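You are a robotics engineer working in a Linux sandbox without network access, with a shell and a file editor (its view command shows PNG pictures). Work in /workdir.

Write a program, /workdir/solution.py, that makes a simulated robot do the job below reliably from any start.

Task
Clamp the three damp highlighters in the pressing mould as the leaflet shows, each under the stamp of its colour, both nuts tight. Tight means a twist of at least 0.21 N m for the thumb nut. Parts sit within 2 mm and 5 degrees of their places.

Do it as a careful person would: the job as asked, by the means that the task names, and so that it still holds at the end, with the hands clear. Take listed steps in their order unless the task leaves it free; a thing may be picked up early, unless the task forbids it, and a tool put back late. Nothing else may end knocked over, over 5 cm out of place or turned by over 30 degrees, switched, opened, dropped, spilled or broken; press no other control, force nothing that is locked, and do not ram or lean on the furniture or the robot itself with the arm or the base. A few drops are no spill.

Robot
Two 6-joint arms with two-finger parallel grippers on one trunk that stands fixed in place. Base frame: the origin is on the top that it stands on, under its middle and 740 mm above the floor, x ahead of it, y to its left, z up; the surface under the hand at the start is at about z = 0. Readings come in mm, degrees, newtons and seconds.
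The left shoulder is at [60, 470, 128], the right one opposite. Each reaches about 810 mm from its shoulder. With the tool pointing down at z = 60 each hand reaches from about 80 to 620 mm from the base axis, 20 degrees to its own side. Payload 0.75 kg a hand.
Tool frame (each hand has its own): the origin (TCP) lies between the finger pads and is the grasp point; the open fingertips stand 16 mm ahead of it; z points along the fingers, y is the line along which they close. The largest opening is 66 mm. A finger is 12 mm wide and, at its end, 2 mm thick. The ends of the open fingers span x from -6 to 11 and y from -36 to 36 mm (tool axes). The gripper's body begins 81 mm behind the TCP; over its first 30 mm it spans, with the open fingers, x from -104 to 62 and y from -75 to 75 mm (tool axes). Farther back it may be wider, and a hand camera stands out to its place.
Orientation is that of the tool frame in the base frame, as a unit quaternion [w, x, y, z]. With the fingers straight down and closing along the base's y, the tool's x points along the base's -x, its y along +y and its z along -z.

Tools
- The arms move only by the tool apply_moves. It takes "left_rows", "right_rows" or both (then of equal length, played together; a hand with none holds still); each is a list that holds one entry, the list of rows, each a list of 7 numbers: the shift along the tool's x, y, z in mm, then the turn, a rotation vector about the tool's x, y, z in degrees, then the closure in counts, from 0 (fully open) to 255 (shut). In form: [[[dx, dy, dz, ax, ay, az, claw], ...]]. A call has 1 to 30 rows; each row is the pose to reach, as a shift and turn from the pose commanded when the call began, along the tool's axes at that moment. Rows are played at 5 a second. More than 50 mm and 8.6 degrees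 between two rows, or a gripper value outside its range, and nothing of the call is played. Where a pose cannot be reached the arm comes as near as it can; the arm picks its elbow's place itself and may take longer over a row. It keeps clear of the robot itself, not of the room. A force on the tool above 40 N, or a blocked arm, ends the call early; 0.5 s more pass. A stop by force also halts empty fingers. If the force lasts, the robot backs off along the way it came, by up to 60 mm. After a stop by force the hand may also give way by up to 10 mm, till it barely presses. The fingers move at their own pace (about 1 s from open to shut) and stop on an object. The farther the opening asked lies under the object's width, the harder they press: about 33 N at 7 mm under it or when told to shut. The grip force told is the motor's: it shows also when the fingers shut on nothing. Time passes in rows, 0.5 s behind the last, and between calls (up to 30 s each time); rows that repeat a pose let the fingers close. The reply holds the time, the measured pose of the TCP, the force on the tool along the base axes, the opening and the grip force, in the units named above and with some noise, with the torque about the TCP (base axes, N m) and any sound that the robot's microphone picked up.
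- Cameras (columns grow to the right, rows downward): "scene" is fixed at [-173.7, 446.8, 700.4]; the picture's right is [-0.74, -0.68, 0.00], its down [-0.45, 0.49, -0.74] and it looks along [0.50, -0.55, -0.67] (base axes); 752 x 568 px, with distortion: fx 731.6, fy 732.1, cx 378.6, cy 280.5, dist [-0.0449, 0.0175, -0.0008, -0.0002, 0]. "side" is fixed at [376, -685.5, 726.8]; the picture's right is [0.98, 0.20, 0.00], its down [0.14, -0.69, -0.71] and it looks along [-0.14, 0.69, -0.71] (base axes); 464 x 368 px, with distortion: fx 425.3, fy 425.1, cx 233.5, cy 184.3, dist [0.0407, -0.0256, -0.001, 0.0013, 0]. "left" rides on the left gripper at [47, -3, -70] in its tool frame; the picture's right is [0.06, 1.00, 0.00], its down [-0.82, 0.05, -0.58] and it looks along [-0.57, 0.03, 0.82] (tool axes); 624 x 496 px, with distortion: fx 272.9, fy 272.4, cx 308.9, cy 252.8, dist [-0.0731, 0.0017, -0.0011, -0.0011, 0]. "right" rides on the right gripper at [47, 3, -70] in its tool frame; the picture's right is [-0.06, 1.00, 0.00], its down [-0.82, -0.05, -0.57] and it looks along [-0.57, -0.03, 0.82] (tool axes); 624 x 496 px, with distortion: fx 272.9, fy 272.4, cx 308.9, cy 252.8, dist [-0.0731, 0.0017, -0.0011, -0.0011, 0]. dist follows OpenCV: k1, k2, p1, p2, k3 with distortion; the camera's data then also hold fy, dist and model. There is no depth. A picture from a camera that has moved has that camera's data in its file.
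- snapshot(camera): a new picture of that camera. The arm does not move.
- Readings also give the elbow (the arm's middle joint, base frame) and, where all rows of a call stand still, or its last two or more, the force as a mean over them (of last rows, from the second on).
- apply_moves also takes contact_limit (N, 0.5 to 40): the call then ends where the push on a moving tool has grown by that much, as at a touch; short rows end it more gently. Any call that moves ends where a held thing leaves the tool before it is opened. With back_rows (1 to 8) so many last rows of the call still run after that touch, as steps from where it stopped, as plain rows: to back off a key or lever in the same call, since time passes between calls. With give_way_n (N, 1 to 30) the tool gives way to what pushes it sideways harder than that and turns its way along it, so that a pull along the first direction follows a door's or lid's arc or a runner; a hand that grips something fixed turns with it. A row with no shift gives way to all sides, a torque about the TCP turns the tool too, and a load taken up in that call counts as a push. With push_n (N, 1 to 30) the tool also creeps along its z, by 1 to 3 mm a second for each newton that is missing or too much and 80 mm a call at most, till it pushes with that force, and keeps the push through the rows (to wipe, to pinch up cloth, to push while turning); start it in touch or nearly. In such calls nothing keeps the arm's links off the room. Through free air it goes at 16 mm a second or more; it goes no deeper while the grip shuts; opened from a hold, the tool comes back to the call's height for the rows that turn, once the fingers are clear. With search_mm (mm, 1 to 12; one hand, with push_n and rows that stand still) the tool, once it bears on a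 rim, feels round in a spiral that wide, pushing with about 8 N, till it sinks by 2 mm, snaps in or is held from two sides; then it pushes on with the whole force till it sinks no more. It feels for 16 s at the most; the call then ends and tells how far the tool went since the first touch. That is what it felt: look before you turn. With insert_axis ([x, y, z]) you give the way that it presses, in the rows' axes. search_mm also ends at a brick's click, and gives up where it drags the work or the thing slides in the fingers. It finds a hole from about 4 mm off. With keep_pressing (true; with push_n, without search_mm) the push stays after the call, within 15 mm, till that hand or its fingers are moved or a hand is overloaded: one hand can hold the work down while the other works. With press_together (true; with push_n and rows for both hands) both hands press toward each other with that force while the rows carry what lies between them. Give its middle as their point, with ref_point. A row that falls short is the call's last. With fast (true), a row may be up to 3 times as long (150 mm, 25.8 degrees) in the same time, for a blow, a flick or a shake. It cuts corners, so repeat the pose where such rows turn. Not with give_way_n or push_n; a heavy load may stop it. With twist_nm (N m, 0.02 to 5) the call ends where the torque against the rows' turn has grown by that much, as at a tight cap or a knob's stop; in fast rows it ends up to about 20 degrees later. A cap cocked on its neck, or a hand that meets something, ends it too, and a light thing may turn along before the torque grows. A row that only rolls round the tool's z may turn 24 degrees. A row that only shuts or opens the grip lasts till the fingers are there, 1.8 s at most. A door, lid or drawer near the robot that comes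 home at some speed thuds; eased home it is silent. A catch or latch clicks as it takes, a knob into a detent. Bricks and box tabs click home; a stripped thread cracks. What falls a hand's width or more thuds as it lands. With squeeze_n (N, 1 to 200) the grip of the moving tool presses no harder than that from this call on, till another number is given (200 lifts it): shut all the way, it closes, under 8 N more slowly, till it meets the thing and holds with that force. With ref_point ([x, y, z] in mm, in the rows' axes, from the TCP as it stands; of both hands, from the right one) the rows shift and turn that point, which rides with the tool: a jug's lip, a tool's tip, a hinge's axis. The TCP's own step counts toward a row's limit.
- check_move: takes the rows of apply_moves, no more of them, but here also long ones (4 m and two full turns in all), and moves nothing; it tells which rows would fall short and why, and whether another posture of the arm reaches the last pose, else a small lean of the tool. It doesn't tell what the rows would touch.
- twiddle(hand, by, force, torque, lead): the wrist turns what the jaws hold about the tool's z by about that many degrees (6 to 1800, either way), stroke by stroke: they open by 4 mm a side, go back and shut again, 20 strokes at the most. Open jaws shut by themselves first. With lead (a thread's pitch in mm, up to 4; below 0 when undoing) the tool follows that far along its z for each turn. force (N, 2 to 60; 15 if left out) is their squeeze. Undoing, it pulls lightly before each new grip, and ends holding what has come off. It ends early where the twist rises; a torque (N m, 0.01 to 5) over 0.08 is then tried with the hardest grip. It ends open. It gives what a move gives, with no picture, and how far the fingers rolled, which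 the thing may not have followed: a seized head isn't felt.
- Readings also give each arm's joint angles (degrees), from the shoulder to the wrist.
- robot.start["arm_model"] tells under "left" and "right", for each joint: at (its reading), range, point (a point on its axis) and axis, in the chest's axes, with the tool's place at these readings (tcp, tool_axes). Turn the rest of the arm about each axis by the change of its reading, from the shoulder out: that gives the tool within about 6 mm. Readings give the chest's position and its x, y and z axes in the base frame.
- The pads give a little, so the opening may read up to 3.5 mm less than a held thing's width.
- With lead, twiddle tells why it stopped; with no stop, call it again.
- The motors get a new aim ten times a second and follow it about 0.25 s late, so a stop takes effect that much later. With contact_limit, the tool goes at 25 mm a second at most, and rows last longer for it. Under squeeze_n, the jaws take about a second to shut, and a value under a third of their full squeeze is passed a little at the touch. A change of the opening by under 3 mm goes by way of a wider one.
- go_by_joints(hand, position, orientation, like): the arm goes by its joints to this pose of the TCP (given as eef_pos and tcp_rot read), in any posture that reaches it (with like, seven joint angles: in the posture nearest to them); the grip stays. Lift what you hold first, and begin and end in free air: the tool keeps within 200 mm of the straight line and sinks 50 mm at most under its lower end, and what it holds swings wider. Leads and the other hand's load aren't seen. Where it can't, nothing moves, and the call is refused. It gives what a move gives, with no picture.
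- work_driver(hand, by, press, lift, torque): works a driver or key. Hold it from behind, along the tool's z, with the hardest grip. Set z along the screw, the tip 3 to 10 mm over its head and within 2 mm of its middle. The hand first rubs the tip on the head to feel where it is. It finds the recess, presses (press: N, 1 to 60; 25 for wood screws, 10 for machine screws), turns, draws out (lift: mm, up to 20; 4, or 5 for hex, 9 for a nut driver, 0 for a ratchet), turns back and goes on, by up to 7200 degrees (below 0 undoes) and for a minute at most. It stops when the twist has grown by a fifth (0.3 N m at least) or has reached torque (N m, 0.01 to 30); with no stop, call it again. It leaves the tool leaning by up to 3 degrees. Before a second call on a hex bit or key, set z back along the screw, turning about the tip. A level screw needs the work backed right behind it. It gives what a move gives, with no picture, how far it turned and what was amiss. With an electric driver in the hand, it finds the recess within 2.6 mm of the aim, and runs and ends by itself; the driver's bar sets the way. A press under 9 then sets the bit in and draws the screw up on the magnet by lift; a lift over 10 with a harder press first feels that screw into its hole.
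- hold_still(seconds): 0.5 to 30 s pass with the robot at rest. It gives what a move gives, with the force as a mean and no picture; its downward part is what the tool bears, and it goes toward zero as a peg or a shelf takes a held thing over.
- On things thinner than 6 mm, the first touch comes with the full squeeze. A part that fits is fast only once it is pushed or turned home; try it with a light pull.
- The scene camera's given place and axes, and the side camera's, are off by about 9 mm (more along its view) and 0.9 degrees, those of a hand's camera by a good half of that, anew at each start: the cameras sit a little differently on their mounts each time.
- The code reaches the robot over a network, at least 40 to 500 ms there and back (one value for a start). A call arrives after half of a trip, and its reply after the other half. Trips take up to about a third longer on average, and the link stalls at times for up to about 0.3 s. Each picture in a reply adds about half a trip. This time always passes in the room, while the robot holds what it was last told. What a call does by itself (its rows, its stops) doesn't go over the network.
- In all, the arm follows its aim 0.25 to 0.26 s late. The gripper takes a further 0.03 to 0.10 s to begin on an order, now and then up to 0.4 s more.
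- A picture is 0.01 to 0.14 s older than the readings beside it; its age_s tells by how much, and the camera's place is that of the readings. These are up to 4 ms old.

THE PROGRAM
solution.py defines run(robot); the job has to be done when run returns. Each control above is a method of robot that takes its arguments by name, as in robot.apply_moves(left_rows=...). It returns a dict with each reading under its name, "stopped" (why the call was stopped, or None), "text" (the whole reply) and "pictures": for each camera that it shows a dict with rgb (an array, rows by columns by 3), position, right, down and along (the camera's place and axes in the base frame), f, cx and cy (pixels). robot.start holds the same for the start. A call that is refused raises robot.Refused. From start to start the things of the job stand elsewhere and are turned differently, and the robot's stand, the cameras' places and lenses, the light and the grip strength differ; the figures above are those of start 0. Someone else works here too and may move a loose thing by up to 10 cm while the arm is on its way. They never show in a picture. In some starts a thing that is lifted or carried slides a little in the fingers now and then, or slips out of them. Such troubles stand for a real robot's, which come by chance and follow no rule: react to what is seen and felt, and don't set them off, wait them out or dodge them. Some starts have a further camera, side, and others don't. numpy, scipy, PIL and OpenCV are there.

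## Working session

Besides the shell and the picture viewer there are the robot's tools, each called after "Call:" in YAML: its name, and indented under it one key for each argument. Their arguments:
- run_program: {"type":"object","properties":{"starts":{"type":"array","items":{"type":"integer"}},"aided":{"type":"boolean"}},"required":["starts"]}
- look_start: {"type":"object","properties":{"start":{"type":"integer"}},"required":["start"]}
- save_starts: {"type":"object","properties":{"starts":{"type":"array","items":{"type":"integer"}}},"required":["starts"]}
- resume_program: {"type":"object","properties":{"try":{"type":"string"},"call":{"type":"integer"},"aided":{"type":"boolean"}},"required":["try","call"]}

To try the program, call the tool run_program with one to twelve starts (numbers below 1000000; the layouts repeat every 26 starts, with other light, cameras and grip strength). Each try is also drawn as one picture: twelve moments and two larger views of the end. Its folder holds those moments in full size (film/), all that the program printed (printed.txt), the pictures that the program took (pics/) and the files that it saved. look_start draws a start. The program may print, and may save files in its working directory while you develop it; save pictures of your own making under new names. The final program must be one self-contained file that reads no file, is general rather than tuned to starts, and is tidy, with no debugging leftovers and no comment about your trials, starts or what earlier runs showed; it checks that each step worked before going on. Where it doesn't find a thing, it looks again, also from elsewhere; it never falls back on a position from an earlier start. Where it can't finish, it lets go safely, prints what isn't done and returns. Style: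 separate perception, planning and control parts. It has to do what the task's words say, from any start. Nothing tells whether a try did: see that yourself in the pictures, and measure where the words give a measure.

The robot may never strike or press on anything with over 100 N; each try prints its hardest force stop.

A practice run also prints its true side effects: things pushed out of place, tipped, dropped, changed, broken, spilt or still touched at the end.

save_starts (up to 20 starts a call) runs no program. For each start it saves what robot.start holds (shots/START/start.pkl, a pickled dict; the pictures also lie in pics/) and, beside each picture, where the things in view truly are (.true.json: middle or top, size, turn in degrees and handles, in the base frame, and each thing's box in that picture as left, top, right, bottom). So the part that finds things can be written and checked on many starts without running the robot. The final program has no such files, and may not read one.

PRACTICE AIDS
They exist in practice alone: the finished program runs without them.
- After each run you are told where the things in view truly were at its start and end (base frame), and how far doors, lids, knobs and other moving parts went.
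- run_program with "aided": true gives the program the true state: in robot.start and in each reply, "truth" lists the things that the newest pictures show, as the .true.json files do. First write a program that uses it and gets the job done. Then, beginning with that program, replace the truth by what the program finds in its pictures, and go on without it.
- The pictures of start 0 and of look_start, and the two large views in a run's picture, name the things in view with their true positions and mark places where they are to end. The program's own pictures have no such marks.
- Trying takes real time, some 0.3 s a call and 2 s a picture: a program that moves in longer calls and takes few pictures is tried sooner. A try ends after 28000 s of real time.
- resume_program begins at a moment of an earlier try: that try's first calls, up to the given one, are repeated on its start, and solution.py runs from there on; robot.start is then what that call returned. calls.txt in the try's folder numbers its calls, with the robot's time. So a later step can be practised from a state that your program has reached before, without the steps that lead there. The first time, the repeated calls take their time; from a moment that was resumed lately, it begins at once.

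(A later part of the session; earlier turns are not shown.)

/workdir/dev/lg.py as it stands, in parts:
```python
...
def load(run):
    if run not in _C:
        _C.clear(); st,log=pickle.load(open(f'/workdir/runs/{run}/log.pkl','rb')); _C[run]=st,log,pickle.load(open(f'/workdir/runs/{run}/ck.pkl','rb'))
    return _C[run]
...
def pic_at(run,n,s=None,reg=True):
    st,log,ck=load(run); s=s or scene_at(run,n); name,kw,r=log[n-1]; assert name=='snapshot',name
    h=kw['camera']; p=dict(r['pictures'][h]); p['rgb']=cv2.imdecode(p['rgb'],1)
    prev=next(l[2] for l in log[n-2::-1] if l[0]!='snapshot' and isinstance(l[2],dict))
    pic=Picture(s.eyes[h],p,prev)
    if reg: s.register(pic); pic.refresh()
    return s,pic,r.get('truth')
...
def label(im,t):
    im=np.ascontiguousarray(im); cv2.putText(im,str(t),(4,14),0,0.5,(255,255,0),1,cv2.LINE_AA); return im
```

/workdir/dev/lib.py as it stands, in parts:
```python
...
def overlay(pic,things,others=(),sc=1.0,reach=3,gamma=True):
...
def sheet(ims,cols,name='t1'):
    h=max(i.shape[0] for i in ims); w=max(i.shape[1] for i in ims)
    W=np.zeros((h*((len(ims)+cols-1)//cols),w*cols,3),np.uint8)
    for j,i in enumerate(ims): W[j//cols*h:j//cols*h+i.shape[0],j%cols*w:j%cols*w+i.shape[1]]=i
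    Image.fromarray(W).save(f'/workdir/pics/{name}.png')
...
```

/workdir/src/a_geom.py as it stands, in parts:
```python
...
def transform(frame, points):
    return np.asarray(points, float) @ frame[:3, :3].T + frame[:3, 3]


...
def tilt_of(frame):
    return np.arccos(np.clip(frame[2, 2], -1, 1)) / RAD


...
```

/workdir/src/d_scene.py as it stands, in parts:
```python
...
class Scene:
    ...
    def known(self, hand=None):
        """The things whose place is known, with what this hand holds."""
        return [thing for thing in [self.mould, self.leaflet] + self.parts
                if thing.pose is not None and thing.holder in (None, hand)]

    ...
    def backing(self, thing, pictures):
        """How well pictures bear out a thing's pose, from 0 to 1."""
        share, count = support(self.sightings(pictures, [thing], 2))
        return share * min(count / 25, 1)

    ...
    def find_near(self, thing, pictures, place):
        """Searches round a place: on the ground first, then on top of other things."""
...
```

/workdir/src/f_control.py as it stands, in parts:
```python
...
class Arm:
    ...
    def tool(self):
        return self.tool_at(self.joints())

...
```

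Call:
run_program:
  starts: [212,220,201,209,213,217,210,214,203,211,215]
  aided: true

```text
start 212: the program ran to its end; ended at 199 s after 122 calls; force stops 0; side effects: none; picture: runs/034_start212/film.png
truly, at the start (base frame, mm): damp gold pan middle [380.0, 168.0, 19.0], turned 90.0 degrees; gold stamp middle [424.0, -155.0, 24.0], turned 62.0 degrees; damp rose pan middle [220.0, 168.0, 19.0], turned 90.0 degrees; rose stamp middle [281.0, -331.0, 16.0], turned 6.0 degrees; damp bronze pan middle [300.0, 168.0, 19.0], turned 90.0 degrees; bronze stamp middle [140.0, -155.0, 20.0], turned -120.0 degrees; guide plate middle [413.0, 6.0, 14.0], turned 92.0 degrees; clamp bar middle [117.0, -4.0, 5.0], turned -89.0 degrees; thumb nut middle [367.0, -386.0, 9.0], turned 5.0 degrees; thumb nut middle [210.0, -281.0, 17.0], turned 156.0 degrees; mould base middle [295.0, -10.0, 46.0], turned -90.0 degrees; grey work board middle [300.0, -10.0, 8.0], turned -90.0 degrees; mould leaflet middle [565.0, -10.0, 133.0], turned -90.0 degrees; white wash cloth middle [255.0, -442.0, 19.0]
truly, at the end (base frame, mm): damp gold pan middle [380.0, 168.0, 19.0], turned 90.0 degrees; gold stamp middle [424.0, -155.0, 24.0], turned 62.0 degrees; damp rose pan middle [220.0, 168.0, 19.0], turned 90.0 degrees; rose stamp middle [281.0, -331.0, 16.0], turned 6.0 degrees; damp bronze pan middle [300.0, 168.0, 19.0], turned 90.0 degrees; bronze stamp middle [140.0, -155.0, 20.0], turned -120.0 degrees; guide plate middle [200.0, 32.0, 14.0], turned 90.0 degrees; clamp bar middle [117.0, -4.0, 5.0], turned -89.0 degrees; thumb nut middle [367.0, -386.0, 9.0], turned 5.0 degrees; thumb nut middle [210.0, -281.0, 17.0], turned 156.0 degrees;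 mould base middle [295.0, -10.0, 46.0], turned -90.0 degrees; grey work board middle [300.0, -10.0, 8.0], turned -90.0 degrees; mould leaflet middle [565.0, -10.0, 133.0], turned -90.0 degrees
put guide plate [([6.0, 52.0, -20.0], 90.0, 26, [295.0, -10.0, 46.0])]
the guide plate lay against the mould
put guide plate [([-0.0, 73.0, -32.0], 88.0, 0, [295.0, -10.0, 46.0])]
the guide plate lay against the mould
put guide plate [([3.0, 63.0, -23.0], 89.0, 18, [295.0, -10.0, 46.0])]
the guide plate lay against the mould
taken

start 220: the program ran to its end; ended at 139 s after 79 calls; force stops 0; side effects: none; picture: runs/034_start220/film.png
truly, at the start (base frame, mm): damp gold pan middle [380.0, 168.0, 19.0], turned 90.0 degrees; gold stamp middle [150.0, -204.0, 21.0], turned -169.0 degrees; damp rose pan middle [220.0, 168.0, 19.0], turned 90.0 degrees; rose stamp middle [391.0, -150.0, 24.0], turned 3.0 degrees; damp bronze pan middle [300.0, 168.0, 19.0], turned 90.0 degrees; bronze stamp middle [171.0, -278.0, 24.0], turned -51.0 degrees; guide plate middle [400.0, -10.0, 14.0], turned -90.0 degrees; clamp bar middle [195.0, -10.0, 13.0], turned -90.0 degrees; thumb nut middle [382.0, -260.0, 17.0], turned -10.0 degrees; thumb nut middle [302.0, -269.0, 17.0], turned -155.0 degrees; mould base middle [295.0, -10.0, 46.0], turned -90.0 degrees; grey work board middle [300.0, -10.0, 8.0], turned -90.0 degrees; mould leaflet middle [560.0, -24.0, 133.0], turned -88.0 degrees; white wash cloth middle [255.0, -442.0, 19.0]
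truly, at the end (base frame, mm): damp gold pan middle [380.0, 168.0, 19.0], turned 90.0 degrees; gold stamp middle [150.0, -204.0, 21.0], turned -169.0 degrees; damp rose pan middle [220.0, 168.0, 19.0], turned 90.0 degrees; rose stamp middle [391.0, -150.0, 24.0], turned 3.0 degrees; damp bronze pan middle [300.0, 168.0, 19.0], turned 90.0 degrees; bronze stamp middle [171.0, -278.0, 24.0], turned -51.0 degrees; guide plate middle [368.0, -10.0, 14.0], turned -90.0 degrees; clamp bar middle [195.0, -10.0, 13.0], turned -90.0 degrees; thumb nut middle [382.0, -260.0, 17.0], turned -10.0 degrees; thumb nut middle [302.0, -269.0, 17.0], turned -155.0 degrees; mould base middle [295.0, -10.0, 46.0], turned -90.0 degrees; grey work board middle [300.0, -10.0, 8.0], turned -90.0 degrees; mould leaflet middle [560.0, -24.0, 133.0], turned -88.0 degrees
the guide plate has moved
put guide plate [([5.0, 53.0, -21.0], -90.0, 25, [295.0, -10.0, 46.0])]
the guide plate lay against the mould
put guide plate [([1.0, 73.0, -32.0], -90.0, 0, [295.0, -10.0, 46.0])]
Stopped: the guide plate cannot be drawn off the mould

start 201: the program ran to its end; ended at 225 s after 145 calls; force stops 0; side effects: none; picture: runs/034_start201/film.png
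truly, at the start (base frame, mm): damp gold pan middle [430.0, 118.0, 19.0], turned 90.0 degrees; gold stamp middle [147.0, 14.0, 16.0], turned 36.0 degrees; damp rose pan middle [270.0, 118.0, 19.0], turned 90.0 degrees; rose stamp middle [125.0, -62.0, 16.0], turned -20.0 degrees; damp bronze pan middle [350.0, 118.0, 19.0], turned 90.0 degrees; bronze stamp middle [115.0, -182.0, 16.0], turned 64.0 degrees; guide plate middle [450.0, -60.0, 14.0], turned -90.0 degrees; clamp bar middle [256.0, -80.0, 13.0], turned 82.0 degrees; thumb nut middle [287.0, -358.0, 9.0], turned 16.0 degrees; thumb nut middle [441.0, -193.0, 17.0], turned -82.0 degrees; mould base middle [345.0, -60.0, 46.0], turned -90.0 degrees; grey work board middle [350.0, -60.0, 8.0], turned -90.0 degrees; mould leaflet middle [608.0, -68.0, 133.0], turned -90.0 degrees; white wash cloth middle [305.0, -492.0, 19.0]
truly, at the end (base frame, mm): damp gold pan middle [430.0, 118.0, 19.0], turned 90.0 degrees; gold stamp middle [147.0, 14.0, 16.0], turned 36.0 degrees; damp rose pan middle [270.0, 118.0, 19.0], turned 90.0 degrees; rose stamp middle [125.0, -62.0, 16.0], turned -20.0 degrees; damp bronze pan middle [350.0, 118.0, 19.0], turned 90.0 degrees; bronze stamp middle [115.0, -182.0, 16.0], turned 64.0 degrees; guide plate middle [450.0, -60.0, 14.0], turned -90.0 degrees; clamp bar middle [240.0, -21.0, 13.0], turned 90.0 degrees; thumb nut middle [287.0, -358.0, 9.0], turned 16.0 degrees; thumb nut middle [441.0, -193.0, 17.0], turned -82.0 degrees; mould base middle [345.0, -60.0, 46.0], turned -90.0 degrees; grey work board middle [350.0, -60.0, 8.0], turned -90.0 degrees; mould leaflet middle [608.0, -68.0, 133.0], turned -90.0 degrees
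put clamp bar [([-2.0, -56.0, -33.0], 90.0, 0, [345.0, -60.0, 46.0])]
the clamp bar lay against the mould
put clamp bar [([-3.0, -63.0, -33.0], 89.0, 0, [345.0, -60.0, 46.0])]
the clamp bar lay against the mould
put clamp bar [([-7.0, -56.0, -33.0], 90.0, 0, [345.0, -60.0, 46.0])]
the clamp bar lay against the mould
the clamp bar lay against the mould
the clamp bar lay against the mould
taken

start 209: the program ran to its end; ended at 263 s after 147 calls; force stops 0; side effects: none; picture: runs/034_start209/film.png
truly, at the start (base frame, mm): damp gold pan middle [430.0, 168.0, 19.0], turned 90.0 degrees; gold stamp middle [250.0, 71.0, 24.0], turned 71.0 degrees; damp rose pan middle [270.0, 168.0, 19.0], turned 90.0 degrees; rose stamp middle [337.0, -330.0, 16.0], turned -73.0 degrees; damp bronze pan middle [350.0, 168.0, 19.0], turned 90.0 degrees; bronze stamp middle [477.0, -304.0, 21.0], turned -150.0 degrees; guide plate middle [472.0, -97.0, 14.0], turned 88.0 degrees; clamp bar middle [139.0, 60.0, 5.0], turned 82.0 degrees; thumb nut middle [200.0, -195.0, 10.0], turned -120.0 degrees; thumb nut middle [267.0, -169.0, 17.0], turned 70.0 degrees; mould base middle [345.0, -10.0, 46.0], turned -90.0 degrees; grey work board middle [350.0, -10.0, 8.0], turned -90.0 degrees; mould leaflet middle [615.0, -10.0, 133.0], turned -90.0 degrees; white wash cloth middle [305.0, -442.0, 19.0]
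truly, at the end (base frame, mm): damp gold pan middle [430.0, 168.0, 19.0], turned 90.0 degrees; gold stamp middle [250.0, 71.0, 24.0], turned 71.0 degrees; damp rose pan middle [270.0, 168.0, 19.0], turned 90.0 degrees; rose stamp middle [337.0, -330.0, 16.0], turned -73.0 degrees; damp bronze pan middle [350.0, 168.0, 19.0], turned 90.0 degrees; bronze stamp middle [477.0, -305.0, 21.0], turned -150.0 degrees; guide plate middle [472.0, -97.0, 14.0], turned 88.0 degrees; clamp bar middle [293.0, -19.0, 21.0], turned 90.0 degrees; thumb nut middle [201.0, -195.0, 10.0], turned -120.0 degrees; thumb nut middle [237.0, -89.0, 17.0], turned 77.0 degrees; mould base middle [345.0, -10.0, 46.0], turned -90.0 degrees; grey work board middle [350.0, -10.0, 8.0], turned -90.0 degrees; white wash cloth middle [305.0, -442.0, 19.0]; mould leaflet middle [615.0, -10.0, 133.0], turned -90.0 degrees; white tray middle [125.0, -662.0, 18.0], turned -90.0 degrees
put clamp bar [([-3.0, -56.0, -33.0], 90.0, 0, [345.0, -10.0, 46.0])]
the clamp bar lay against the mould
put clamp bar [([-6.0, -62.0, -33.0], 88.0, 0, [345.0, -10.0, 46.0])]
the clamp bar lay against the mould
put clamp bar [([9.0, -52.0, -25.0], 90.0, 46, [345.0, -10.0, 46.0])]
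the clamp bar lay against the mould
the clamp bar lay against the mould
the clamp bar lay against the mould
Stopped: DEV GUARD

start 213: the program ran to its end; ended at 262 s after 139 calls; force stops 0; side effects: none; picture: runs/034_start213/film.png
truly, at the start (base frame, mm): damp gold pan middle [380.0, 168.0, 19.0], turned 90.0 degrees; gold stamp middle [488.0, -312.0, 16.0], turned 120.0 degrees; damp rose pan middle [220.0, 168.0, 19.0], turned 90.0 degrees; rose stamp middle [376.0, -158.0, 24.0], turned 10.0 degrees; damp bronze pan middle [300.0, 168.0, 19.0], turned 90.0 degrees; bronze stamp middle [176.0, -261.0, 24.0], turned 164.0 degrees; guide plate middle [400.0, -10.0, 14.0], turned -90.0 degrees; clamp bar middle [195.0, -10.0, 13.0], turned -90.0 degrees; thumb nut middle [374.0, -275.0, 17.0], turned 84.0 degrees; thumb nut middle [118.0, -34.0, 9.0], turned -127.0 degrees; mould base middle [295.0, -10.0, 46.0], turned -90.0 degrees; grey work board middle [300.0, -10.0, 8.0], turned -90.0 degrees; mould leaflet middle [561.0, -36.0, 133.0], turned -89.0 degrees
truly, at the end (base frame, mm): damp gold pan middle [380.0, 168.0, 19.0], turned 90.0 degrees; gold stamp middle [488.0, -312.0, 16.0], turned 120.0 degrees; damp rose pan middle [220.0, 168.0, 19.0], turned 90.0 degrees; rose stamp middle [376.0, -158.0, 24.0], turned 10.0 degrees; damp bronze pan middle [300.0, 168.0, 19.0], turned 90.0 degrees; bronze stamp middle [176.0, -261.0, 24.0], turned 164.0 degrees; guide plate middle [400.0, -10.0, 14.0], turned -90.0 degrees; clamp bar middle [216.0, -6.0, 13.0], turned -87.0 degrees; thumb nut middle [374.0, -275.0, 17.0], turned 84.0 degrees; thumb nut middle [118.0, -34.0, 9.0], turned -127.0 degrees; mould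 base middle [295.0, -10.0, 46.0], turned -90.0 degrees; grey work board middle [300.0, -10.0, 8.0], turned -90.0 degrees; white wash cloth middle [255.0, -442.0, 19.0]; mould leaflet middle [561.0, -36.0, 133.0], turned -89.0 degrees; white tray middle [75.0, -662.0, 18.0], turned -90.0 degrees
put clamp bar [([6.0, -58.0, -33.0], -89.0, 0, [295.0, -10.0, 46.0])]
the clamp bar lay against the mould
the clamp bar lay against the mould
the clamp bar lay against the mould
put clamp bar [([-2.0, -63.0, -33.0], -88.0, 0, [295.0, -10.0, 46.0])]
the clamp bar lay against the mould
put clamp bar [([-5.0, -63.0, -25.0], -89.0, 90, [295.0, -10.0, 46.0])]
the clamp bar lay against the mould
Stopped: DEV GUARD

start 217: the program ran to its end; ended at 263 s after 159 calls; force stops 0; side effects: none; picture: runs/034_start217/film.png
truly, at the start (base frame, mm): damp gold pan middle [380.0, 168.0, 19.0], turned 90.0 degrees; gold stamp middle [415.0, -283.0, 24.0], turned -60.0 degrees; damp rose pan middle [220.0, 168.0, 19.0], turned 90.0 degrees; rose stamp middle [417.0, -212.0, 24.0], turned 11.0 degrees; damp bronze pan middle [300.0, 168.0, 19.0], turned 90.0 degrees; bronze stamp middle [108.0, -143.0, 16.0], turned -114.0 degrees; guide plate middle [400.0, -10.0, 14.0], turned -90.0 degrees; clamp bar middle [132.0, 21.0, 10.0], turned -108.0 degrees; thumb nut middle [218.0, -186.0, 17.0], turned -16.0 degrees; thumb nut middle [199.0, -119.0, 17.0], turned -15.0 degrees; mould base middle [295.0, -10.0, 46.0], turned -90.0 degrees; grey work board middle [300.0, -10.0, 8.0], turned -90.0 degrees; mould leaflet middle [565.0, 0.0, 133.0], turned -89.0 degrees; white wash cloth middle [255.0, -442.0, 19.0]
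truly, at the end (base frame, mm): damp gold pan middle [380.0, 168.0, 19.0], turned 90.0 degrees; gold stamp middle [415.0, -283.0, 24.0], turned -60.0 degrees; damp rose pan middle [220.0, 168.0, 19.0], turned 90.0 degrees; rose stamp middle [417.0, -212.0, 24.0], turned 11.0 degrees; damp bronze pan middle [300.0, 168.0, 19.0], turned 90.0 degrees; bronze stamp middle [108.0, -143.0, 16.0], turned -114.0 degrees; guide plate middle [400.0, -10.0, 14.0], turned -90.0 degrees; clamp bar middle [242.0, -18.0, 20.0], turned -90.0 degrees; thumb nut middle [218.0, -186.0, 17.0], turned -16.0 degrees; thumb nut middle [199.0, -119.0, 17.0], turned -15.0 degrees; mould base middle [295.0, -10.0, 46.0], turned -90.0 degrees; grey work board middle [300.0, -10.0, 8.0], turned -90.0 degrees; white wash cloth middle [255.0, -442.0, 19.0]; mould leaflet middle [565.0, 0.0, 133.0], turned -89.0 degrees; white tray middle [75.0, -662.0, 18.0], turned -90.0 degrees
put clamp bar [([-9.0, -57.0, -33.0], -89.0, 0, [295.0, -10.0, 46.0])]
the clamp bar lay against the mould
put clamp bar [([-2.0, -62.0, -33.0], -89.0, 0, [295.0, -10.0, 46.0])]
the clamp bar lay against the mould
the clamp bar lay against the mould
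the clamp bar has slipped out
put clamp bar [([7.0, -53.0, -26.0], -90.0, 42, [295.0, -10.0, 46.0])]
the clamp bar lay against the mould
the clamp bar lay against the mould
Stopped: DEV GUARD

start 210: the program ran to its end; ended at 223 s after 129 calls; force stops 0; side effects: none; picture: runs/034_start210/film.png
truly, at the start (base frame, mm): damp gold pan middle [430.0, 118.0, 19.0], turned 90.0 degrees; gold stamp middle [166.0, -29.0, 16.0], turned 177.0 degrees; damp rose pan middle [270.0, 118.0, 19.0], turned 90.0 degrees; rose stamp middle [359.0, -356.0, 20.0], turned 135.0 degrees; damp bronze pan middle [350.0, 118.0, 19.0], turned 90.0 degrees; bronze stamp middle [325.0, -250.0, 24.0], turned -48.0 degrees; guide plate middle [450.0, -60.0, 14.0], turned -90.0 degrees; clamp bar middle [245.0, -60.0, 13.0], turned -90.0 degrees; thumb nut middle [156.0, -107.0, 9.0], turned 9.0 degrees; thumb nut middle [148.0, -287.0, 9.0], turned -85.0 degrees; mould base middle [345.0, -60.0, 46.0], turned -90.0 degrees; grey work board middle [350.0, -60.0, 8.0], turned -90.0 degrees; mould leaflet middle [605.0, -47.0, 133.0], turned -89.0 degrees; white wash cloth middle [305.0, -492.0, 19.0]
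truly, at the end (base frame, mm): damp gold pan middle [430.0, 118.0, 19.0], turned 90.0 degrees; gold stamp middle [166.0, -29.0, 16.0], turned 177.0 degrees; damp rose pan middle [270.0, 118.0, 19.0], turned 90.0 degrees; rose stamp middle [359.0, -356.0, 20.0], turned 135.0 degrees; damp bronze pan middle [350.0, 118.0, 19.0], turned 90.0 degrees; bronze stamp middle [325.0, -250.0, 24.0], turned -48.0 degrees; guide plate middle [450.0, -60.0, 14.0], turned -90.0 degrees; clamp bar middle [245.0, -60.0, 13.0], turned -90.0 degrees; thumb nut middle [240.0, 80.0, 17.0], turned -50.0 degrees; thumb nut middle [148.0, -287.0, 9.0], turned -85.0 degrees; mould base middle [345.0, -60.0, 46.0], turned -90.0 degrees; grey work board middle [350.0, -60.0, 8.0], turned -90.0 degrees; white wash cloth middle [305.0, -492.0, 19.0]; mould leaflet middle [605.0, -47.0, 133.0], turned -89.0 degrees; white tray middle [125.0, -712.0, 18.0], turned -90.0 degrees
flipped [([240.0, -103.0, -29.0], -157.0, 180, [345.0, -60.0, 46.0]), ([228.0, -196.0, -37.0], -85.0, 0, [345.0, -60.0, 46.0])]
taken [([-141.0, -105.0, -17.0], -51.0, 0, [345.0, -60.0, 46.0]), ([229.0, -195.0, -37.0], -85.0, 0, [345.0, -60.0, 46.0])]

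start 214: the program ran to its end; ended at 263 s after 124 calls; force stops 0; side effects: mould nut1 is still touched; picture: runs/034_start214/film.png
truly, at the start (base frame, mm): damp gold pan middle [380.0, 168.0, 19.0], turned 90.0 degrees; gold stamp middle [230.0, -321.0, 16.0], turned -39.0 degrees; damp rose pan middle [220.0, 168.0, 19.0], turned 90.0 degrees; rose stamp middle [337.0, -200.0, 24.0], turned -2.0 degrees; damp bronze pan middle [300.0, 168.0, 19.0], turned 90.0 degrees; bronze stamp middle [90.0, 3.0, 16.0], turned 122.0 degrees; guide plate middle [400.0, -10.0, 14.0], turned -90.0 degrees; clamp bar middle [133.0, -149.0, 11.0], turned 22.0 degrees; thumb nut middle [436.0, -149.0, 17.0], turned 94.0 degrees; thumb nut middle [199.0, -234.0, 17.0], turned -174.0 degrees; mould base middle [295.0, -10.0, 46.0], turned -90.0 degrees; grey work board middle [300.0, -10.0, 8.0], turned -90.0 degrees; mould leaflet middle [565.0, -10.0, 133.0], turned -90.0 degrees; white wash cloth middle [255.0, -442.0, 19.0]
truly, at the end (base frame, mm): damp gold pan middle [380.0, 168.0, 19.0], turned 90.0 degrees; gold stamp middle [230.0, -321.0, 16.0], turned -39.0 degrees; damp rose pan middle [220.0, 168.0, 19.0], turned 90.0 degrees; rose stamp middle [337.0, -200.0, 24.0], turned -2.0 degrees; damp bronze pan middle [300.0, 168.0, 19.0], turned 90.0 degrees; bronze stamp middle [90.0, 3.0, 16.0], turned 122.0 degrees; guide plate middle [400.0, -10.0, 14.0], turned -90.0 degrees; clamp bar middle [133.0, -149.0, 11.0], turned 22.0 degrees; thumb nut middle [436.0, -149.0, 17.0], turned 93.0 degrees; thumb nut middle [201.0, -51.0, 34.0], turned -157.0 degrees; mould base middle [295.0, -10.0, 46.0], turned -90.0 degrees; grey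 work board middle [300.0, -10.0, 8.0], turned -90.0 degrees; white wash cloth middle [255.0, -442.0, 19.0]; mould leaflet middle [565.0, -10.0, 133.0], turned -90.0 degrees; white tray middle [75.0, -662.0, 18.0], turned -90.0 degrees
flipped [([138.0, 142.0, -29.0], 93.0, 0, [295.0, -10.0, 46.0]), ([-41.0, -95.0, -29.0], -112.0, 180, [295.0, -10.0, 46.0])]
taken [([138.0, 142.0, -29.0], 93.0, 0, [295.0, -10.0, 46.0]), ([-38.0, -93.0, -16.0], -157.0, 0, [295.0, -10.0, 46.0])]
Stopped: DEV GUARD

start 203: the program ran to its end; ended at 162 s after 88 calls; force stops 0; side effects: none; picture: runs/034_start203/film.png
truly, at the start (base frame, mm): damp gold pan middle [380.0, 118.0, 19.0], turned 90.0 degrees; gold stamp middle [170.0, -371.0, 16.0], turned -158.0 degrees; damp rose pan middle [220.0, 118.0, 19.0], turned 90.0 degrees; rose stamp middle [372.0, -420.0, 16.0], turned 99.0 degrees; damp bronze pan middle [300.0, 118.0, 19.0], turned 90.0 degrees; bronze stamp middle [367.0, -207.0, 24.0], turned -30.0 degrees; guide plate middle [116.0, 92.0, 10.0], turned -79.0 degrees; clamp bar middle [195.0, -60.0, 13.0], turned -90.0 degrees; thumb nut middle [305.0, -375.0, 9.0], turned 25.0 degrees; thumb nut middle [410.0, -120.0, 17.0], turned -159.0 degrees; mould base middle [295.0, -60.0, 46.0], turned -90.0 degrees; grey work board middle [300.0, -60.0, 8.0], turned -90.0 degrees; mould leaflet middle [561.0, -91.0, 133.0], turned -89.0 degrees; white wash cloth middle [255.0, -492.0, 19.0]
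truly, at the end (base frame, mm): damp gold pan middle [380.0, 118.0, 19.0], turned 90.0 degrees; gold stamp middle [170.0, -371.0, 16.0], turned -158.0 degrees; damp rose pan middle [230.0, -260.0, 12.0], turned 87.0 degrees; rose stamp middle [372.0, -420.0, 16.0], turned 99.0 degrees; damp bronze pan middle [300.0, 118.0, 19.0], turned 90.0 degrees; bronze stamp middle [367.0, -207.0, 24.0], turned -30.0 degrees; guide plate middle [116.0, 92.0, 10.0], turned -79.0 degrees; clamp bar middle [195.0, -60.0, 13.0], turned -90.0 degrees; thumb nut middle [305.0, -375.0, 9.0], turned 25.0 degrees; thumb nut middle [410.0, -120.0, 17.0], turned -159.0 degrees; mould base middle [295.0, -60.0, 46.0], turned -90.0 degrees; grey work board middle [300.0, -60.0, 8.0], turned -90.0 degrees; white wash cloth middle [255.0, -492.0, 19.0]; mould leaflet middle [561.0, -91.0, 133.0], turned -89.0 degrees
put rose pan [([2.0, -51.0, -23.0], 145.0, 34, [295.0, -60.0, 46.0])]
put rose pan [([4.0, -55.0, -24.0], 143.0, 28, [295.0, -60.0, 46.0])]
put rose pan [([5.0, -46.0, -21.0], -145.0, 44, [295.0, -60.0, 46.0])]
taken
stopped in row 30 (right hand): the held thing left the tool; the commanded pose is now the measured one

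start 211: the program ran to its end; ended at 165 s after 94 calls; force stops 0; side effects: none; picture: runs/034_start211/film.png
truly, at the start (base frame, mm): damp gold pan middle [380.0, 168.0, 19.0], turned 90.0 degrees; gold stamp middle [212.0, 16.0, 24.0], turned 154.0 degrees; damp rose pan middle [220.0, 168.0, 19.0], turned 90.0 degrees; rose stamp middle [310.0, -194.0, 24.0], turned 64.0 degrees; damp bronze pan middle [300.0, 168.0, 19.0], turned 90.0 degrees; bronze stamp middle [116.0, 57.0, 16.0], turned 53.0 degrees; guide plate middle [400.0, -10.0, 14.0], turned -90.0 degrees; clamp bar middle [138.0, -140.0, 12.0], turned -179.0 degrees; thumb nut middle [202.0, -231.0, 17.0], turned 91.0 degrees; thumb nut middle [273.0, -278.0, 17.0], turned 107.0 degrees; mould base middle [295.0, -10.0, 46.0], turned -90.0 degrees; grey work board middle [300.0, -10.0, 8.0], turned -90.0 degrees; mould leaflet middle [565.0, -10.0, 133.0], turned -90.0 degrees; white wash cloth middle [255.0, -442.0, 19.0]
truly, at the end (base frame, mm): damp gold pan middle [380.0, 168.0, 19.0], turned 90.0 degrees; gold stamp middle [212.0, 16.0, 24.0], turned 154.0 degrees; damp rose pan middle [290.0, 230.0, 12.0], turned -92.0 degrees; rose stamp middle [310.0, -194.0, 24.0], turned 64.0 degrees; damp bronze pan middle [300.0, 168.0, 19.0], turned 90.0 degrees; bronze stamp middle [116.0, 57.0, 16.0], turned 53.0 degrees; guide plate middle [400.0, -10.0, 14.0], turned -90.0 degrees; clamp bar middle [138.0, -140.0, 12.0], turned -179.0 degrees; thumb nut middle [202.0, -231.0, 17.0], turned 91.0 degrees; thumb nut middle [273.0, -278.0, 17.0], turned 107.0 degrees; white wash cloth middle [255.0, -442.0, 19.0]; mould base middle [295.0, -10.0, 46.0], turned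 -90.0 degrees; grey work board middle [300.0, -10.0, 8.0], turned -90.0 degrees; mould leaflet middle [565.0, -10.0, 133.0], turned -90.0 degrees; white tray middle [75.0, -662.0, 18.0], turned -90.0 degrees
put rose pan [([1.0, -49.0, -22.0], 88.0, 36, [295.0, -10.0, 46.0])]
put rose pan [([-0.0, -55.0, -20.0], -79.0, 11, [295.0, -10.0, 46.0])]
put rose pan [([-8.0, -46.0, -20.0], -71.0, 44, [295.0, -10.0, 46.0])]
taken

start 215: the program ran to its end; ended at 146 s after 90 calls; force stops 0; side effects: none; picture: runs/034_start215/film.png
truly, at the start (base frame, mm): damp gold pan middle [380.0, 168.0, 19.0], turned 90.0 degrees; gold stamp middle [388.0, -357.0, 16.0], turned -93.0 degrees; damp rose pan middle [220.0, 168.0, 19.0], turned 90.0 degrees; rose stamp middle [179.0, -271.0, 24.0], turned 127.0 degrees; damp bronze pan middle [300.0, 168.0, 19.0], turned 90.0 degrees; bronze stamp middle [94.0, 108.0, 16.0], turned -155.0 degrees; guide plate middle [400.0, -10.0, 14.0], turned -90.0 degrees; clamp bar middle [195.0, -10.0, 13.0], turned -90.0 degrees; thumb nut middle [325.0, -156.0, 17.0], turned -24.0 degrees; thumb nut middle [394.0, -214.0, 17.0], turned -85.0 degrees; mould base middle [295.0, -10.0, 46.0], turned -90.0 degrees; grey work board middle [300.0, -10.0, 8.0], turned -90.0 degrees; mould leaflet middle [557.0, -31.0, 133.0], turned -90.0 degrees; white wash cloth middle [255.0, -442.0, 19.0]
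truly, at the end (base frame, mm): damp gold pan middle [380.0, 168.0, 19.0], turned 90.0 degrees; gold stamp middle [388.0, -357.0, 16.0], turned -93.0 degrees; damp rose pan middle [219.0, -210.0, 12.0], turned 65.0 degrees; rose stamp middle [179.0, -271.0, 24.0], turned 127.0 degrees; damp bronze pan middle [300.0, 168.0, 19.0], turned 90.0 degrees; bronze stamp middle [94.0, 108.0, 16.0], turned -155.0 degrees; guide plate middle [400.0, -10.0, 14.0], turned -90.0 degrees; clamp bar middle [195.0, -10.0, 13.0], turned -90.0 degrees; thumb nut middle [325.0, -156.0, 17.0], turned -24.0 degrees; thumb nut middle [394.0, -214.0, 17.0], turned -85.0 degrees; mould base middle [295.0, -10.0, 46.0], turned -90.0 degrees; grey work board middle [300.0, -10.0, 8.0], turned -90.0 degrees; white wash cloth middle [255.0, -442.0, 19.0]; mould leaflet middle [557.0, -31.0, 133.0], turned -90.0 degrees; navy eyeshadow refill middle [192.0, -222.0, -366.0], turned 90.0 degrees; charcoal eyeshadow refill middle [226.0, -162.0, -366.0], turned 90.0 degrees
put rose pan [([-2.0, -49.0, -22.0], 79.0, 36, [295.0, -10.0, 46.0])]
put rose pan [([6.0, -55.0, -24.0], 77.0, 28, [295.0, -10.0, 46.0])]
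put rose pan [([-3.0, -48.0, -21.0], 145.0, 40, [295.0, -10.0, 46.0])]
taken
```

```bash
cd /workdir; for S in 201 209 213 217; do grep -h "DRAG\|find clamp\|PUT" runs/034_start$S/trace.txt | grep -v None | tail -n 9 | sed -E 's/ +/ /g; s/array//g; s/clamp bar//' | cut -c1-140; echo; done; cat > /tmp/v4.py <<'E'
exec(open('/workdir/dev/lg.py').read())
import re
ims=[]
for run in ('033_start205','034_start209','034_start213','034_start217'):
    st,log,ck=load(run); k=0
    for i,l in enumerate(log):
        if l[0]=='snapshot' and k<3:
            L=[x for x in l[2].get('truth',[]) if 'clamp bar' in x['name'] and 30<x.get('tilt',0)<150]
            prev=next(q[2] for q in log[i-1::-1] if q[0]!='snapshot')
            if L and prev[l[1]['camera']+'_eef_pos'][2]>125:
                s,pic,tr=pic_at(run,i+1); k+=1
                ok=s.find_near(s.bar,[pic],pic.tool()); b=ok and s.backing(s.bar,[pic])
                print(run,i+1,L[0]['tilt'],ok and (round(b,2),round(tilt_of(s.bar.pose)),transform(s.bar.pose,(0,0,5))-L[0]['centre']))
                ims.append(label(overlay(pic,[s.bar],s.known())[100:420,130:500],f'{run} {i+1} {L[0]["tilt"]}'))
sheet(ims,5,'t1')
E
python3 /tmp/v4.py
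```

```text
[72 117s] find  (False,) [272.7 -58.9 5.6] yaw 79.4 tilt [ 0.4 -1. ] | est-true [ 1.8 -2. -2.4] ttilt 0 tz [8.0, 18.0]
[91 138s] === PUT 50 [([-7.0, -56.0, -33.0], 90.0, 0, [345.0, -60.0, 46.0])]
[93 141s] find  (False,) [293.7 -54.5 18.8] yaw 90.2 tilt [-39.4 1.6] | est-true [ 1.3 -1.4 9.4] ttilt 0 tz [8.0, 18.0]
[93 141s] DRAG right [([287.6, 35. , 32.1]), ([253.2, 35. , 32.1])] 90.00 [([-7.0, -56.0, -33.0], 90.0, 0, [345.0, -60.0, 46.0])]
[104 162s] find  (False,) [288.7 -54.3 7.3] yaw 91.6 tilt [-0.9 0.5] | est-true [ 1.6 -2.3 -0.7] ttilt 0 tz [8.0, 18.0]
[104 162s] DRAG right [([287.1, 35.1, 32.1]), ([250.9, 35. , 32.1])] 90.00 [([-8.0, -58.0, -33.0], 92.0, 0, [345.0, -60.0, 46.0])]
[115 183s] find  (False,) [285.9 -52.7 7. ] yaw 93.2 tilt [-1.7 1.2] | est-true [ 1.8 -1.6 -1. ] ttilt 0 tz [8.0, 18.0]
[115 183s] DRAG right [([282.3, 36.6, 32.1]), ([249.1, 36.5, 32.1])] 75.00 [([-9.0, -61.0, -33.0], 94.0, 0, [345.0, -60.0, 46.0])]
[126 204s] find  (False,) [272.6 -49.5 6.2] yaw 101.5 tilt [0.2 0.2] | est-true [ 1.7 -1.5 -1.8] ttilt 0 tz [8.0, 18.0]

[103 171s] === PUT 50 [([9.0, -52.0, -25.0], 90.0, 46, [345.0, -10.0, 46.0])]
[105 174s] find  (True,) [296. -19.1 17.9] yaw 89.6 tilt [-41.4 0.6] | est-true [-0.6 -0. 0.4] ttilt 46 tz [8.0, 34.0]
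[105 174s] DRAG right [([ 289.8, -103.7, 32.1]), ([ 251.3, -103.5, 32.1])] 75.00 [([9.0, -52.0, -25.0], 90.0, 46, [345.0, -10.0, 46.0])]
[117 199s] find  (False,) [295.7 -20.1 18.7] yaw 89.6 tilt [-41.9 0.6] | est-true [-0.9 -1. 1.1] ttilt 46 tz [8.0, 34.0]
[117 199s] DRAG left [([ 289.4, -109.2, 32.1]), ([ 251.6, -109. , 32.1])] -75.00 [([9.0, -52.0, -25.0], 90.0, 46, [345.0, -10.0, 46.0])]
[132 230s] find  (False,) [295.3 -19.8 17.9] yaw 90.1 tilt [-41.1 -1. ] | est-true [-1.3 -0.9 0.3] ttilt 45 tz [8.0, 34.0]
[132 230s] DRAG left [([ 290. , -109.2, 32.1]), ([ 251.8, -109.1, 32.1])] -75.00 [([9.0, -52.0, -25.0], 90.0, 45, [345.0, -10.0, 46.0])]
[145 255s] find  (False,) [286.9 1. 26. ] yaw 89.8 tilt [-1.2 -0.3] | est-true [-6.2 20. 10. ] ttilt 45 tz [8.0, 34.0]
[145 255s] DRAG left [([288.1, -88.3, 48.1]), ([251.2, -88.1, 48.1])] -75.00 [([9.0, -52.0, -25.0], 90.0, 45, [345.0, -10.0, 46.0])]

[65 126s] find  (False,) [225. -11.1 6.2] yaw 101.1 tilt [0.3 0.7] | est-true [ 4. 2. -1.8] ttilt 0 tz [8.0, 18.0]
[85 158s] === PUT 63 [([-2.0, -63.0, -33.0], -88.0, 0, [295.0, -10.0, 46.0])]
[87 161s] find  (False,) [235.9 -5.8 6.5] yaw 91.3 tilt [1.4 1.2] | est-true [ 4. 2.3 -1.5] ttilt 0 tz [8.0, 18.0]
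[87 161s] DRAG right [([235.8, 83.6, 32.1]), ([204.8, 83.7, 32.1])] 75.00 [([-2.0, -63.0, -33.0], -88.0, 0, [295.0, -10.0, 46.0])]
[104 196s] find  (False,) [226.7 -3.3 6.5] yaw 99.7 tilt [0.5 0.1] | est-true [ 4.7 2.7 -1.5] ttilt 0 tz [8.0, 18.0]
[122 226s] === PUT 50 [([-5.0, -63.0, -25.0], -89.0, 90, [295.0, -10.0, 46.0])]
[126 234s] find  (False,) [232.8 -6.7 11.1] yaw 90.1 tilt [-0.9 1.7] | est-true [ 0.7 -1.6 -4.9] ttilt 90 tz [8.0, 34.0]
[126 234s] DRAG left [([234.4, -95.7, 32.1]), ([207. , -95.6, 32.1])] -75.00 [([-5.0, -63.0, -25.0], -89.0, 90, [295.0, -10.0, 46.0])]
[137 257s] find  (False,) [220.5 -4.3 5.4] yaw 92.4 tilt [0.9 0.4] | est-true [ 4.6 1.8 -2.6] ttilt 180 tz [8.0, 18.0]

[99 167s] find  (False,) [221.7 -3.4 6. ] yaw 101.5 tilt [-0.4 0.6] | est-true [ 1.7 0.6 -2. ] ttilt 0 tz [8.0, 18.0]
[115 192s] find  (False,) [221.5 -4.1 8.1] yaw 101.5 tilt [-1. -0.3] | est-true [ 0.5 -0.1 0.1] ttilt 0 tz [8.0, 18.0]
[134 213s] === PUT 50 [([7.0, -53.0, -26.0], -90.0, 42, [295.0, -10.0, 46.0])]
[136 216s] find  (False,) [246.2 -18.3 18.1] yaw 90.3 tilt [-38.8 -1.1] | est-true [ 0.8 -1.4 1.8] ttilt 42 tz [8.0, 33.0]
[136 216s] DRAG left [([240.6, 66.2, 32.1]), ([203. , 66.1, 32.1])] -75.00 [([7.0, -53.0, -26.0], -90.0, 42, [295.0, -10.0, 46.0])]
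[146 236s] find  (False,) [245.5 -16.7 20. ] yaw 90.3 tilt [-40.2 -0.9] | est-true [1. 1.2 3.5] ttilt 42 tz [8.0, 33.0]
[146 236s] DRAG left [([239.6, 67.9, 32.1]), ([203.2, 67.7, 32.1])] -75.00 [([8.0, -54.0, -26.0], -90.0, 42, [295.0, -10.0, 46.0])]
[158 259s] find  (False,) [246.1 -17.6 18.8] yaw 90.3 tilt [-39.9 -0.6] | est-true [0.6 0.4 2.4] ttilt 42 tz [8.0, 33.0]
[158 259s] DRAG left [([240.3, 67.1, 32.1]), ([203.4, 66.9, 32.1])] -75.00 [([8.0, -53.0, -26.0], -90.0, 42, [295.0, -10.0, 46.0])]

033_start205 50 57 (0.7, 44, array([ 5.21, -0.71,  0.61]))
033_start205 71 37 (0.61, 6, array([ 4.04, 23.81, -8.6 ]))
033_start205 94 32 (0.66, 1, array([ 3.86, 20.58, -4.9 ]))
034_start209 105 46 (1.0, 46, array([-0.67, -1.2 ,  0.08]))
034_start209 117 46 (1.0, 47, array([-0.94, -2.08,  0.85]))
034_start209 132 45 (1.0, 46, array([-0.54, -1.59,  0.16]))
034_start213 124 90 False
034_start213 126 90 (0.7, 2, array([ 2.2 , -3.59, -8.34]))
034_start217 136 42 (1.0, 43, array([ 0.85, -1.63,  1.73]))
034_start217 146 42 (1.0, 44, array([0.95, 0.99, 3.16]))
034_start217 158 42 (1.0, 44, array([0.13, 0.48, 2.45]))
```

View /workdir/pics/t1.png

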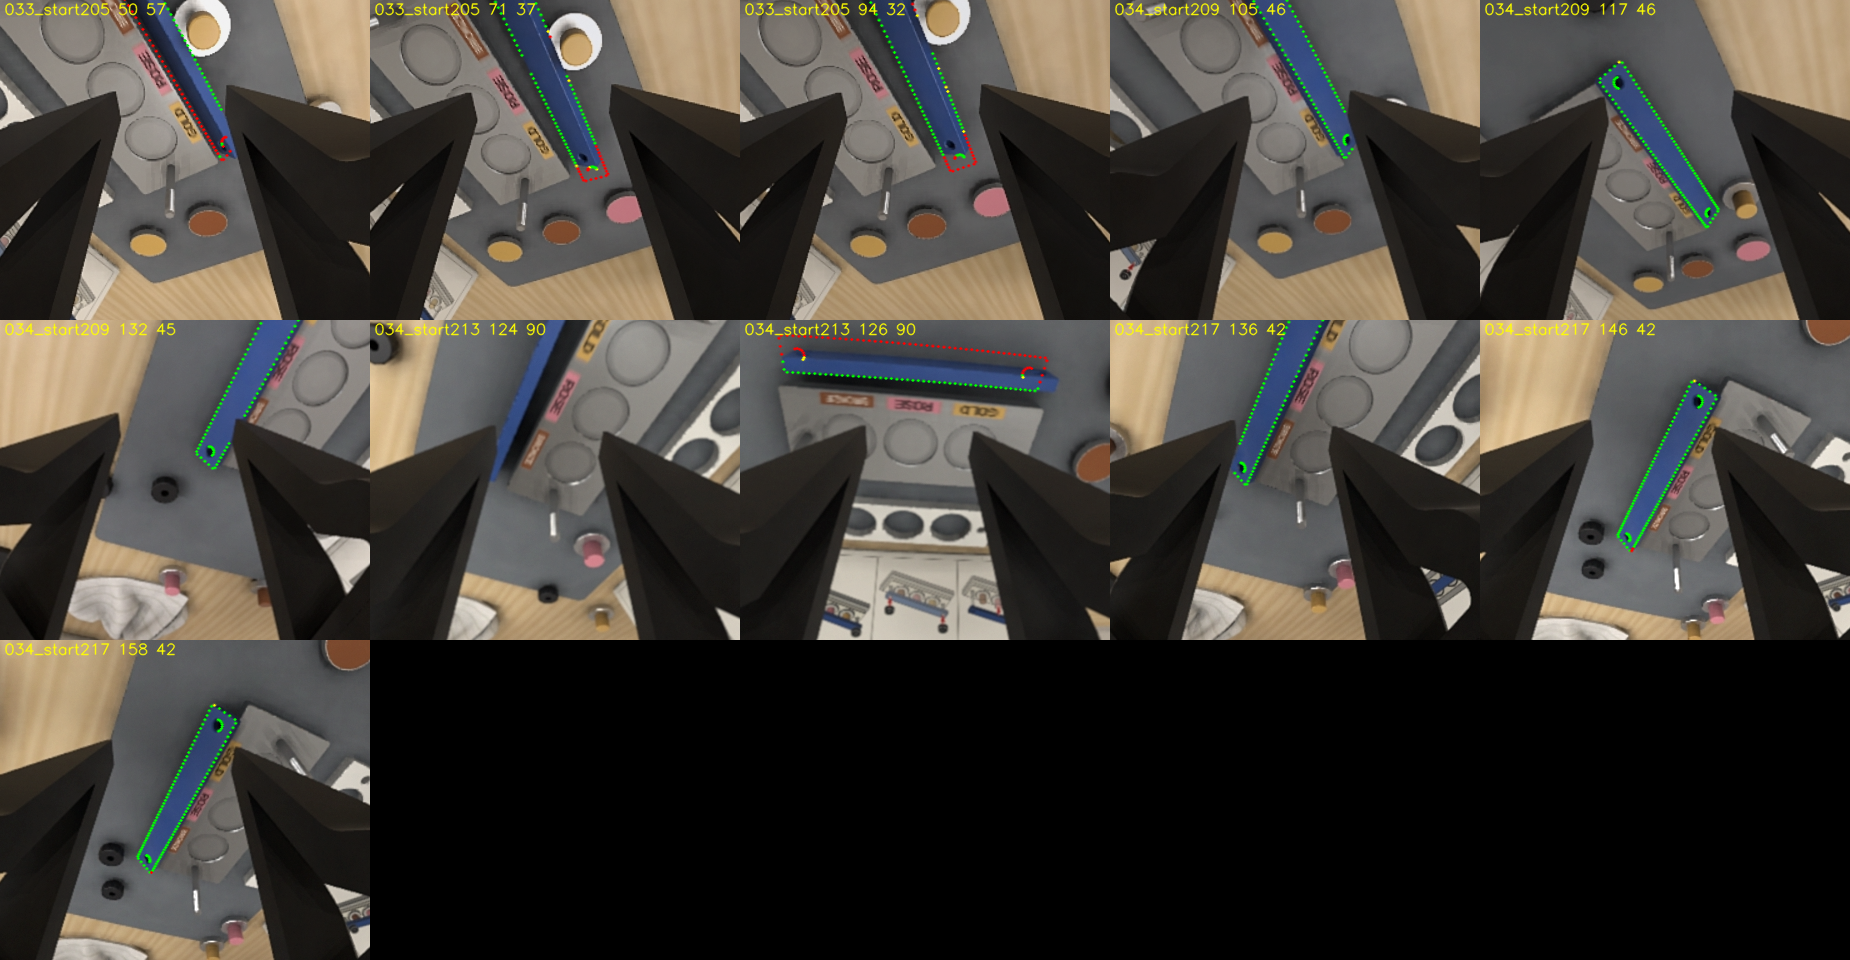

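```bash
cd /workdir; ls; wc -l src/*.py; cat build.sh; cat dev/x_new.py
```

```text
build.sh
dev
mont.py
pics
runs
shots
show.py
solution.py
src
start0
   144 src/a_geom.py
   323 src/b_shapes.py
   359 src/c_vision.py
   278 src/d_scene.py
   348 src/e_plan.py
   239 src/f_control.py
   345 src/g_skills.py
   247 src/h_job.py
  2283 total
#!/bin/bash
cd /workdir
if [ "$1" = final ]; then cat src/*.py > solution.py; else cat src/*.py dev/hooks.py $1 > solution.py; fi
python3 -c "import ast;ast.parse(open('/workdir/solution.py').read())" && wc -l solution.py
import os as _os
_rng=np.random.default_rng()
_wrap(Arm,'swing',lambda s,r,goal:say('   swing',s.hand,goal[:3,3],'err',difference(s.tool(),goal),'F',s.reading('contact_force')))
_wrap(Arm,'set_opening',lambda s,r,*a,**k:say('   grip',s.hand,a,s.opening(),'F',s.reading('contact_force')))
_wrap(Scene,'relocate_offered',lambda s,r,t,*a,**k:t.pose[2,3]>150 and say('   offered',r,t.pose[:3,3],t.pose[:3,2]/RAD,_true(t)))
_wrap(Planner,'drag_for',lambda s,r,part:say('DRAG',r[0],[x[:3,3] for x in r[1]],yaw_of(r[1][0]@pose(turn=DOWN)),_rel(part)))
def _rel(t):
    nm=t.name.replace('first ','').replace('second ','')
    M=[x for x in _D['truth'] if 'mould base' in x['name']]; s=_D['job'].scene
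    return [(np.round((np.array(x['centre'])-M[0]['centre'])@s.mould.pose[:3,:3]).tolist(),x.get('yaw'),x.get('tilt'),M[0]['centre']) for x in _D['truth'] if nm in x['name'] and 'centre' in x] if M else None
class _Taken(Exception): pass
def _until_taken(self,step):
    old=Hand.insert
    def stop(s,st): raise _Taken()
    Hand.insert=stop
    try: self.install(step)
    except _Taken: return
    finally: Hand.insert=old
def _drags(self,step,ds):
    for d in ds:
        _until_taken(self,step); hand=self.active; m=self.scene.mould.pose
        side=np.sign(transform(inverse(m),hand.tool()[:3,3])[1])
        frame=hand.over(step,m@pose((_rng.uniform(-10,10),side*d,MOULD_TOP+5),(0,0,_rng.uniform(-2,2))),15)
        try: hand.travel(shifted(frame@inverse(step.part.pose),z=8)); hand.settle(frame@inverse(step.part.pose),FINGERTIP,1.5,2)
        except Setback as e: print('dev',e)
        hand.let_go(step); step.part.pose=None; say('=== PUT',d,_rel(step.part)); print('put',step.part.name,_rel(step.part))
    _until_taken(self,step); print('taken'); self.free_hand(step)
def _flip(self,step):
    part=step.part; _until_taken(self,step)
    up=part.upright; part.upright=upturned_nut_shape()
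    try: self.turn_over(step)
    except Setback as e: print('dev',e); self.free_hand(step)
    part.upright=up; say('=== FLIPPED',_p(part.pose),_rel(part)); print('flipped',_rel(part)); part.pose=None
    _until_taken(self,step); print('taken',_rel(part)); self.free_hand(step)
_D['tmax']=260
def _xw(self):
    try:
        self.survey(); k=int(_os.getcwd().split('_start')[-1])%4
        if k==0: _drags(self,self.steps[3],[50,73,60])
        elif k==1: _drags(self,self.steps[7],[57,63,50])
        elif k==2: _flip(self,self.steps[8])
        else: _drags(self,self.steps[1],[47,54,44])
    except Exception: say(_tb.format_exc()); raise
Job.work=_xw
Job.finish=lambda s:None
```

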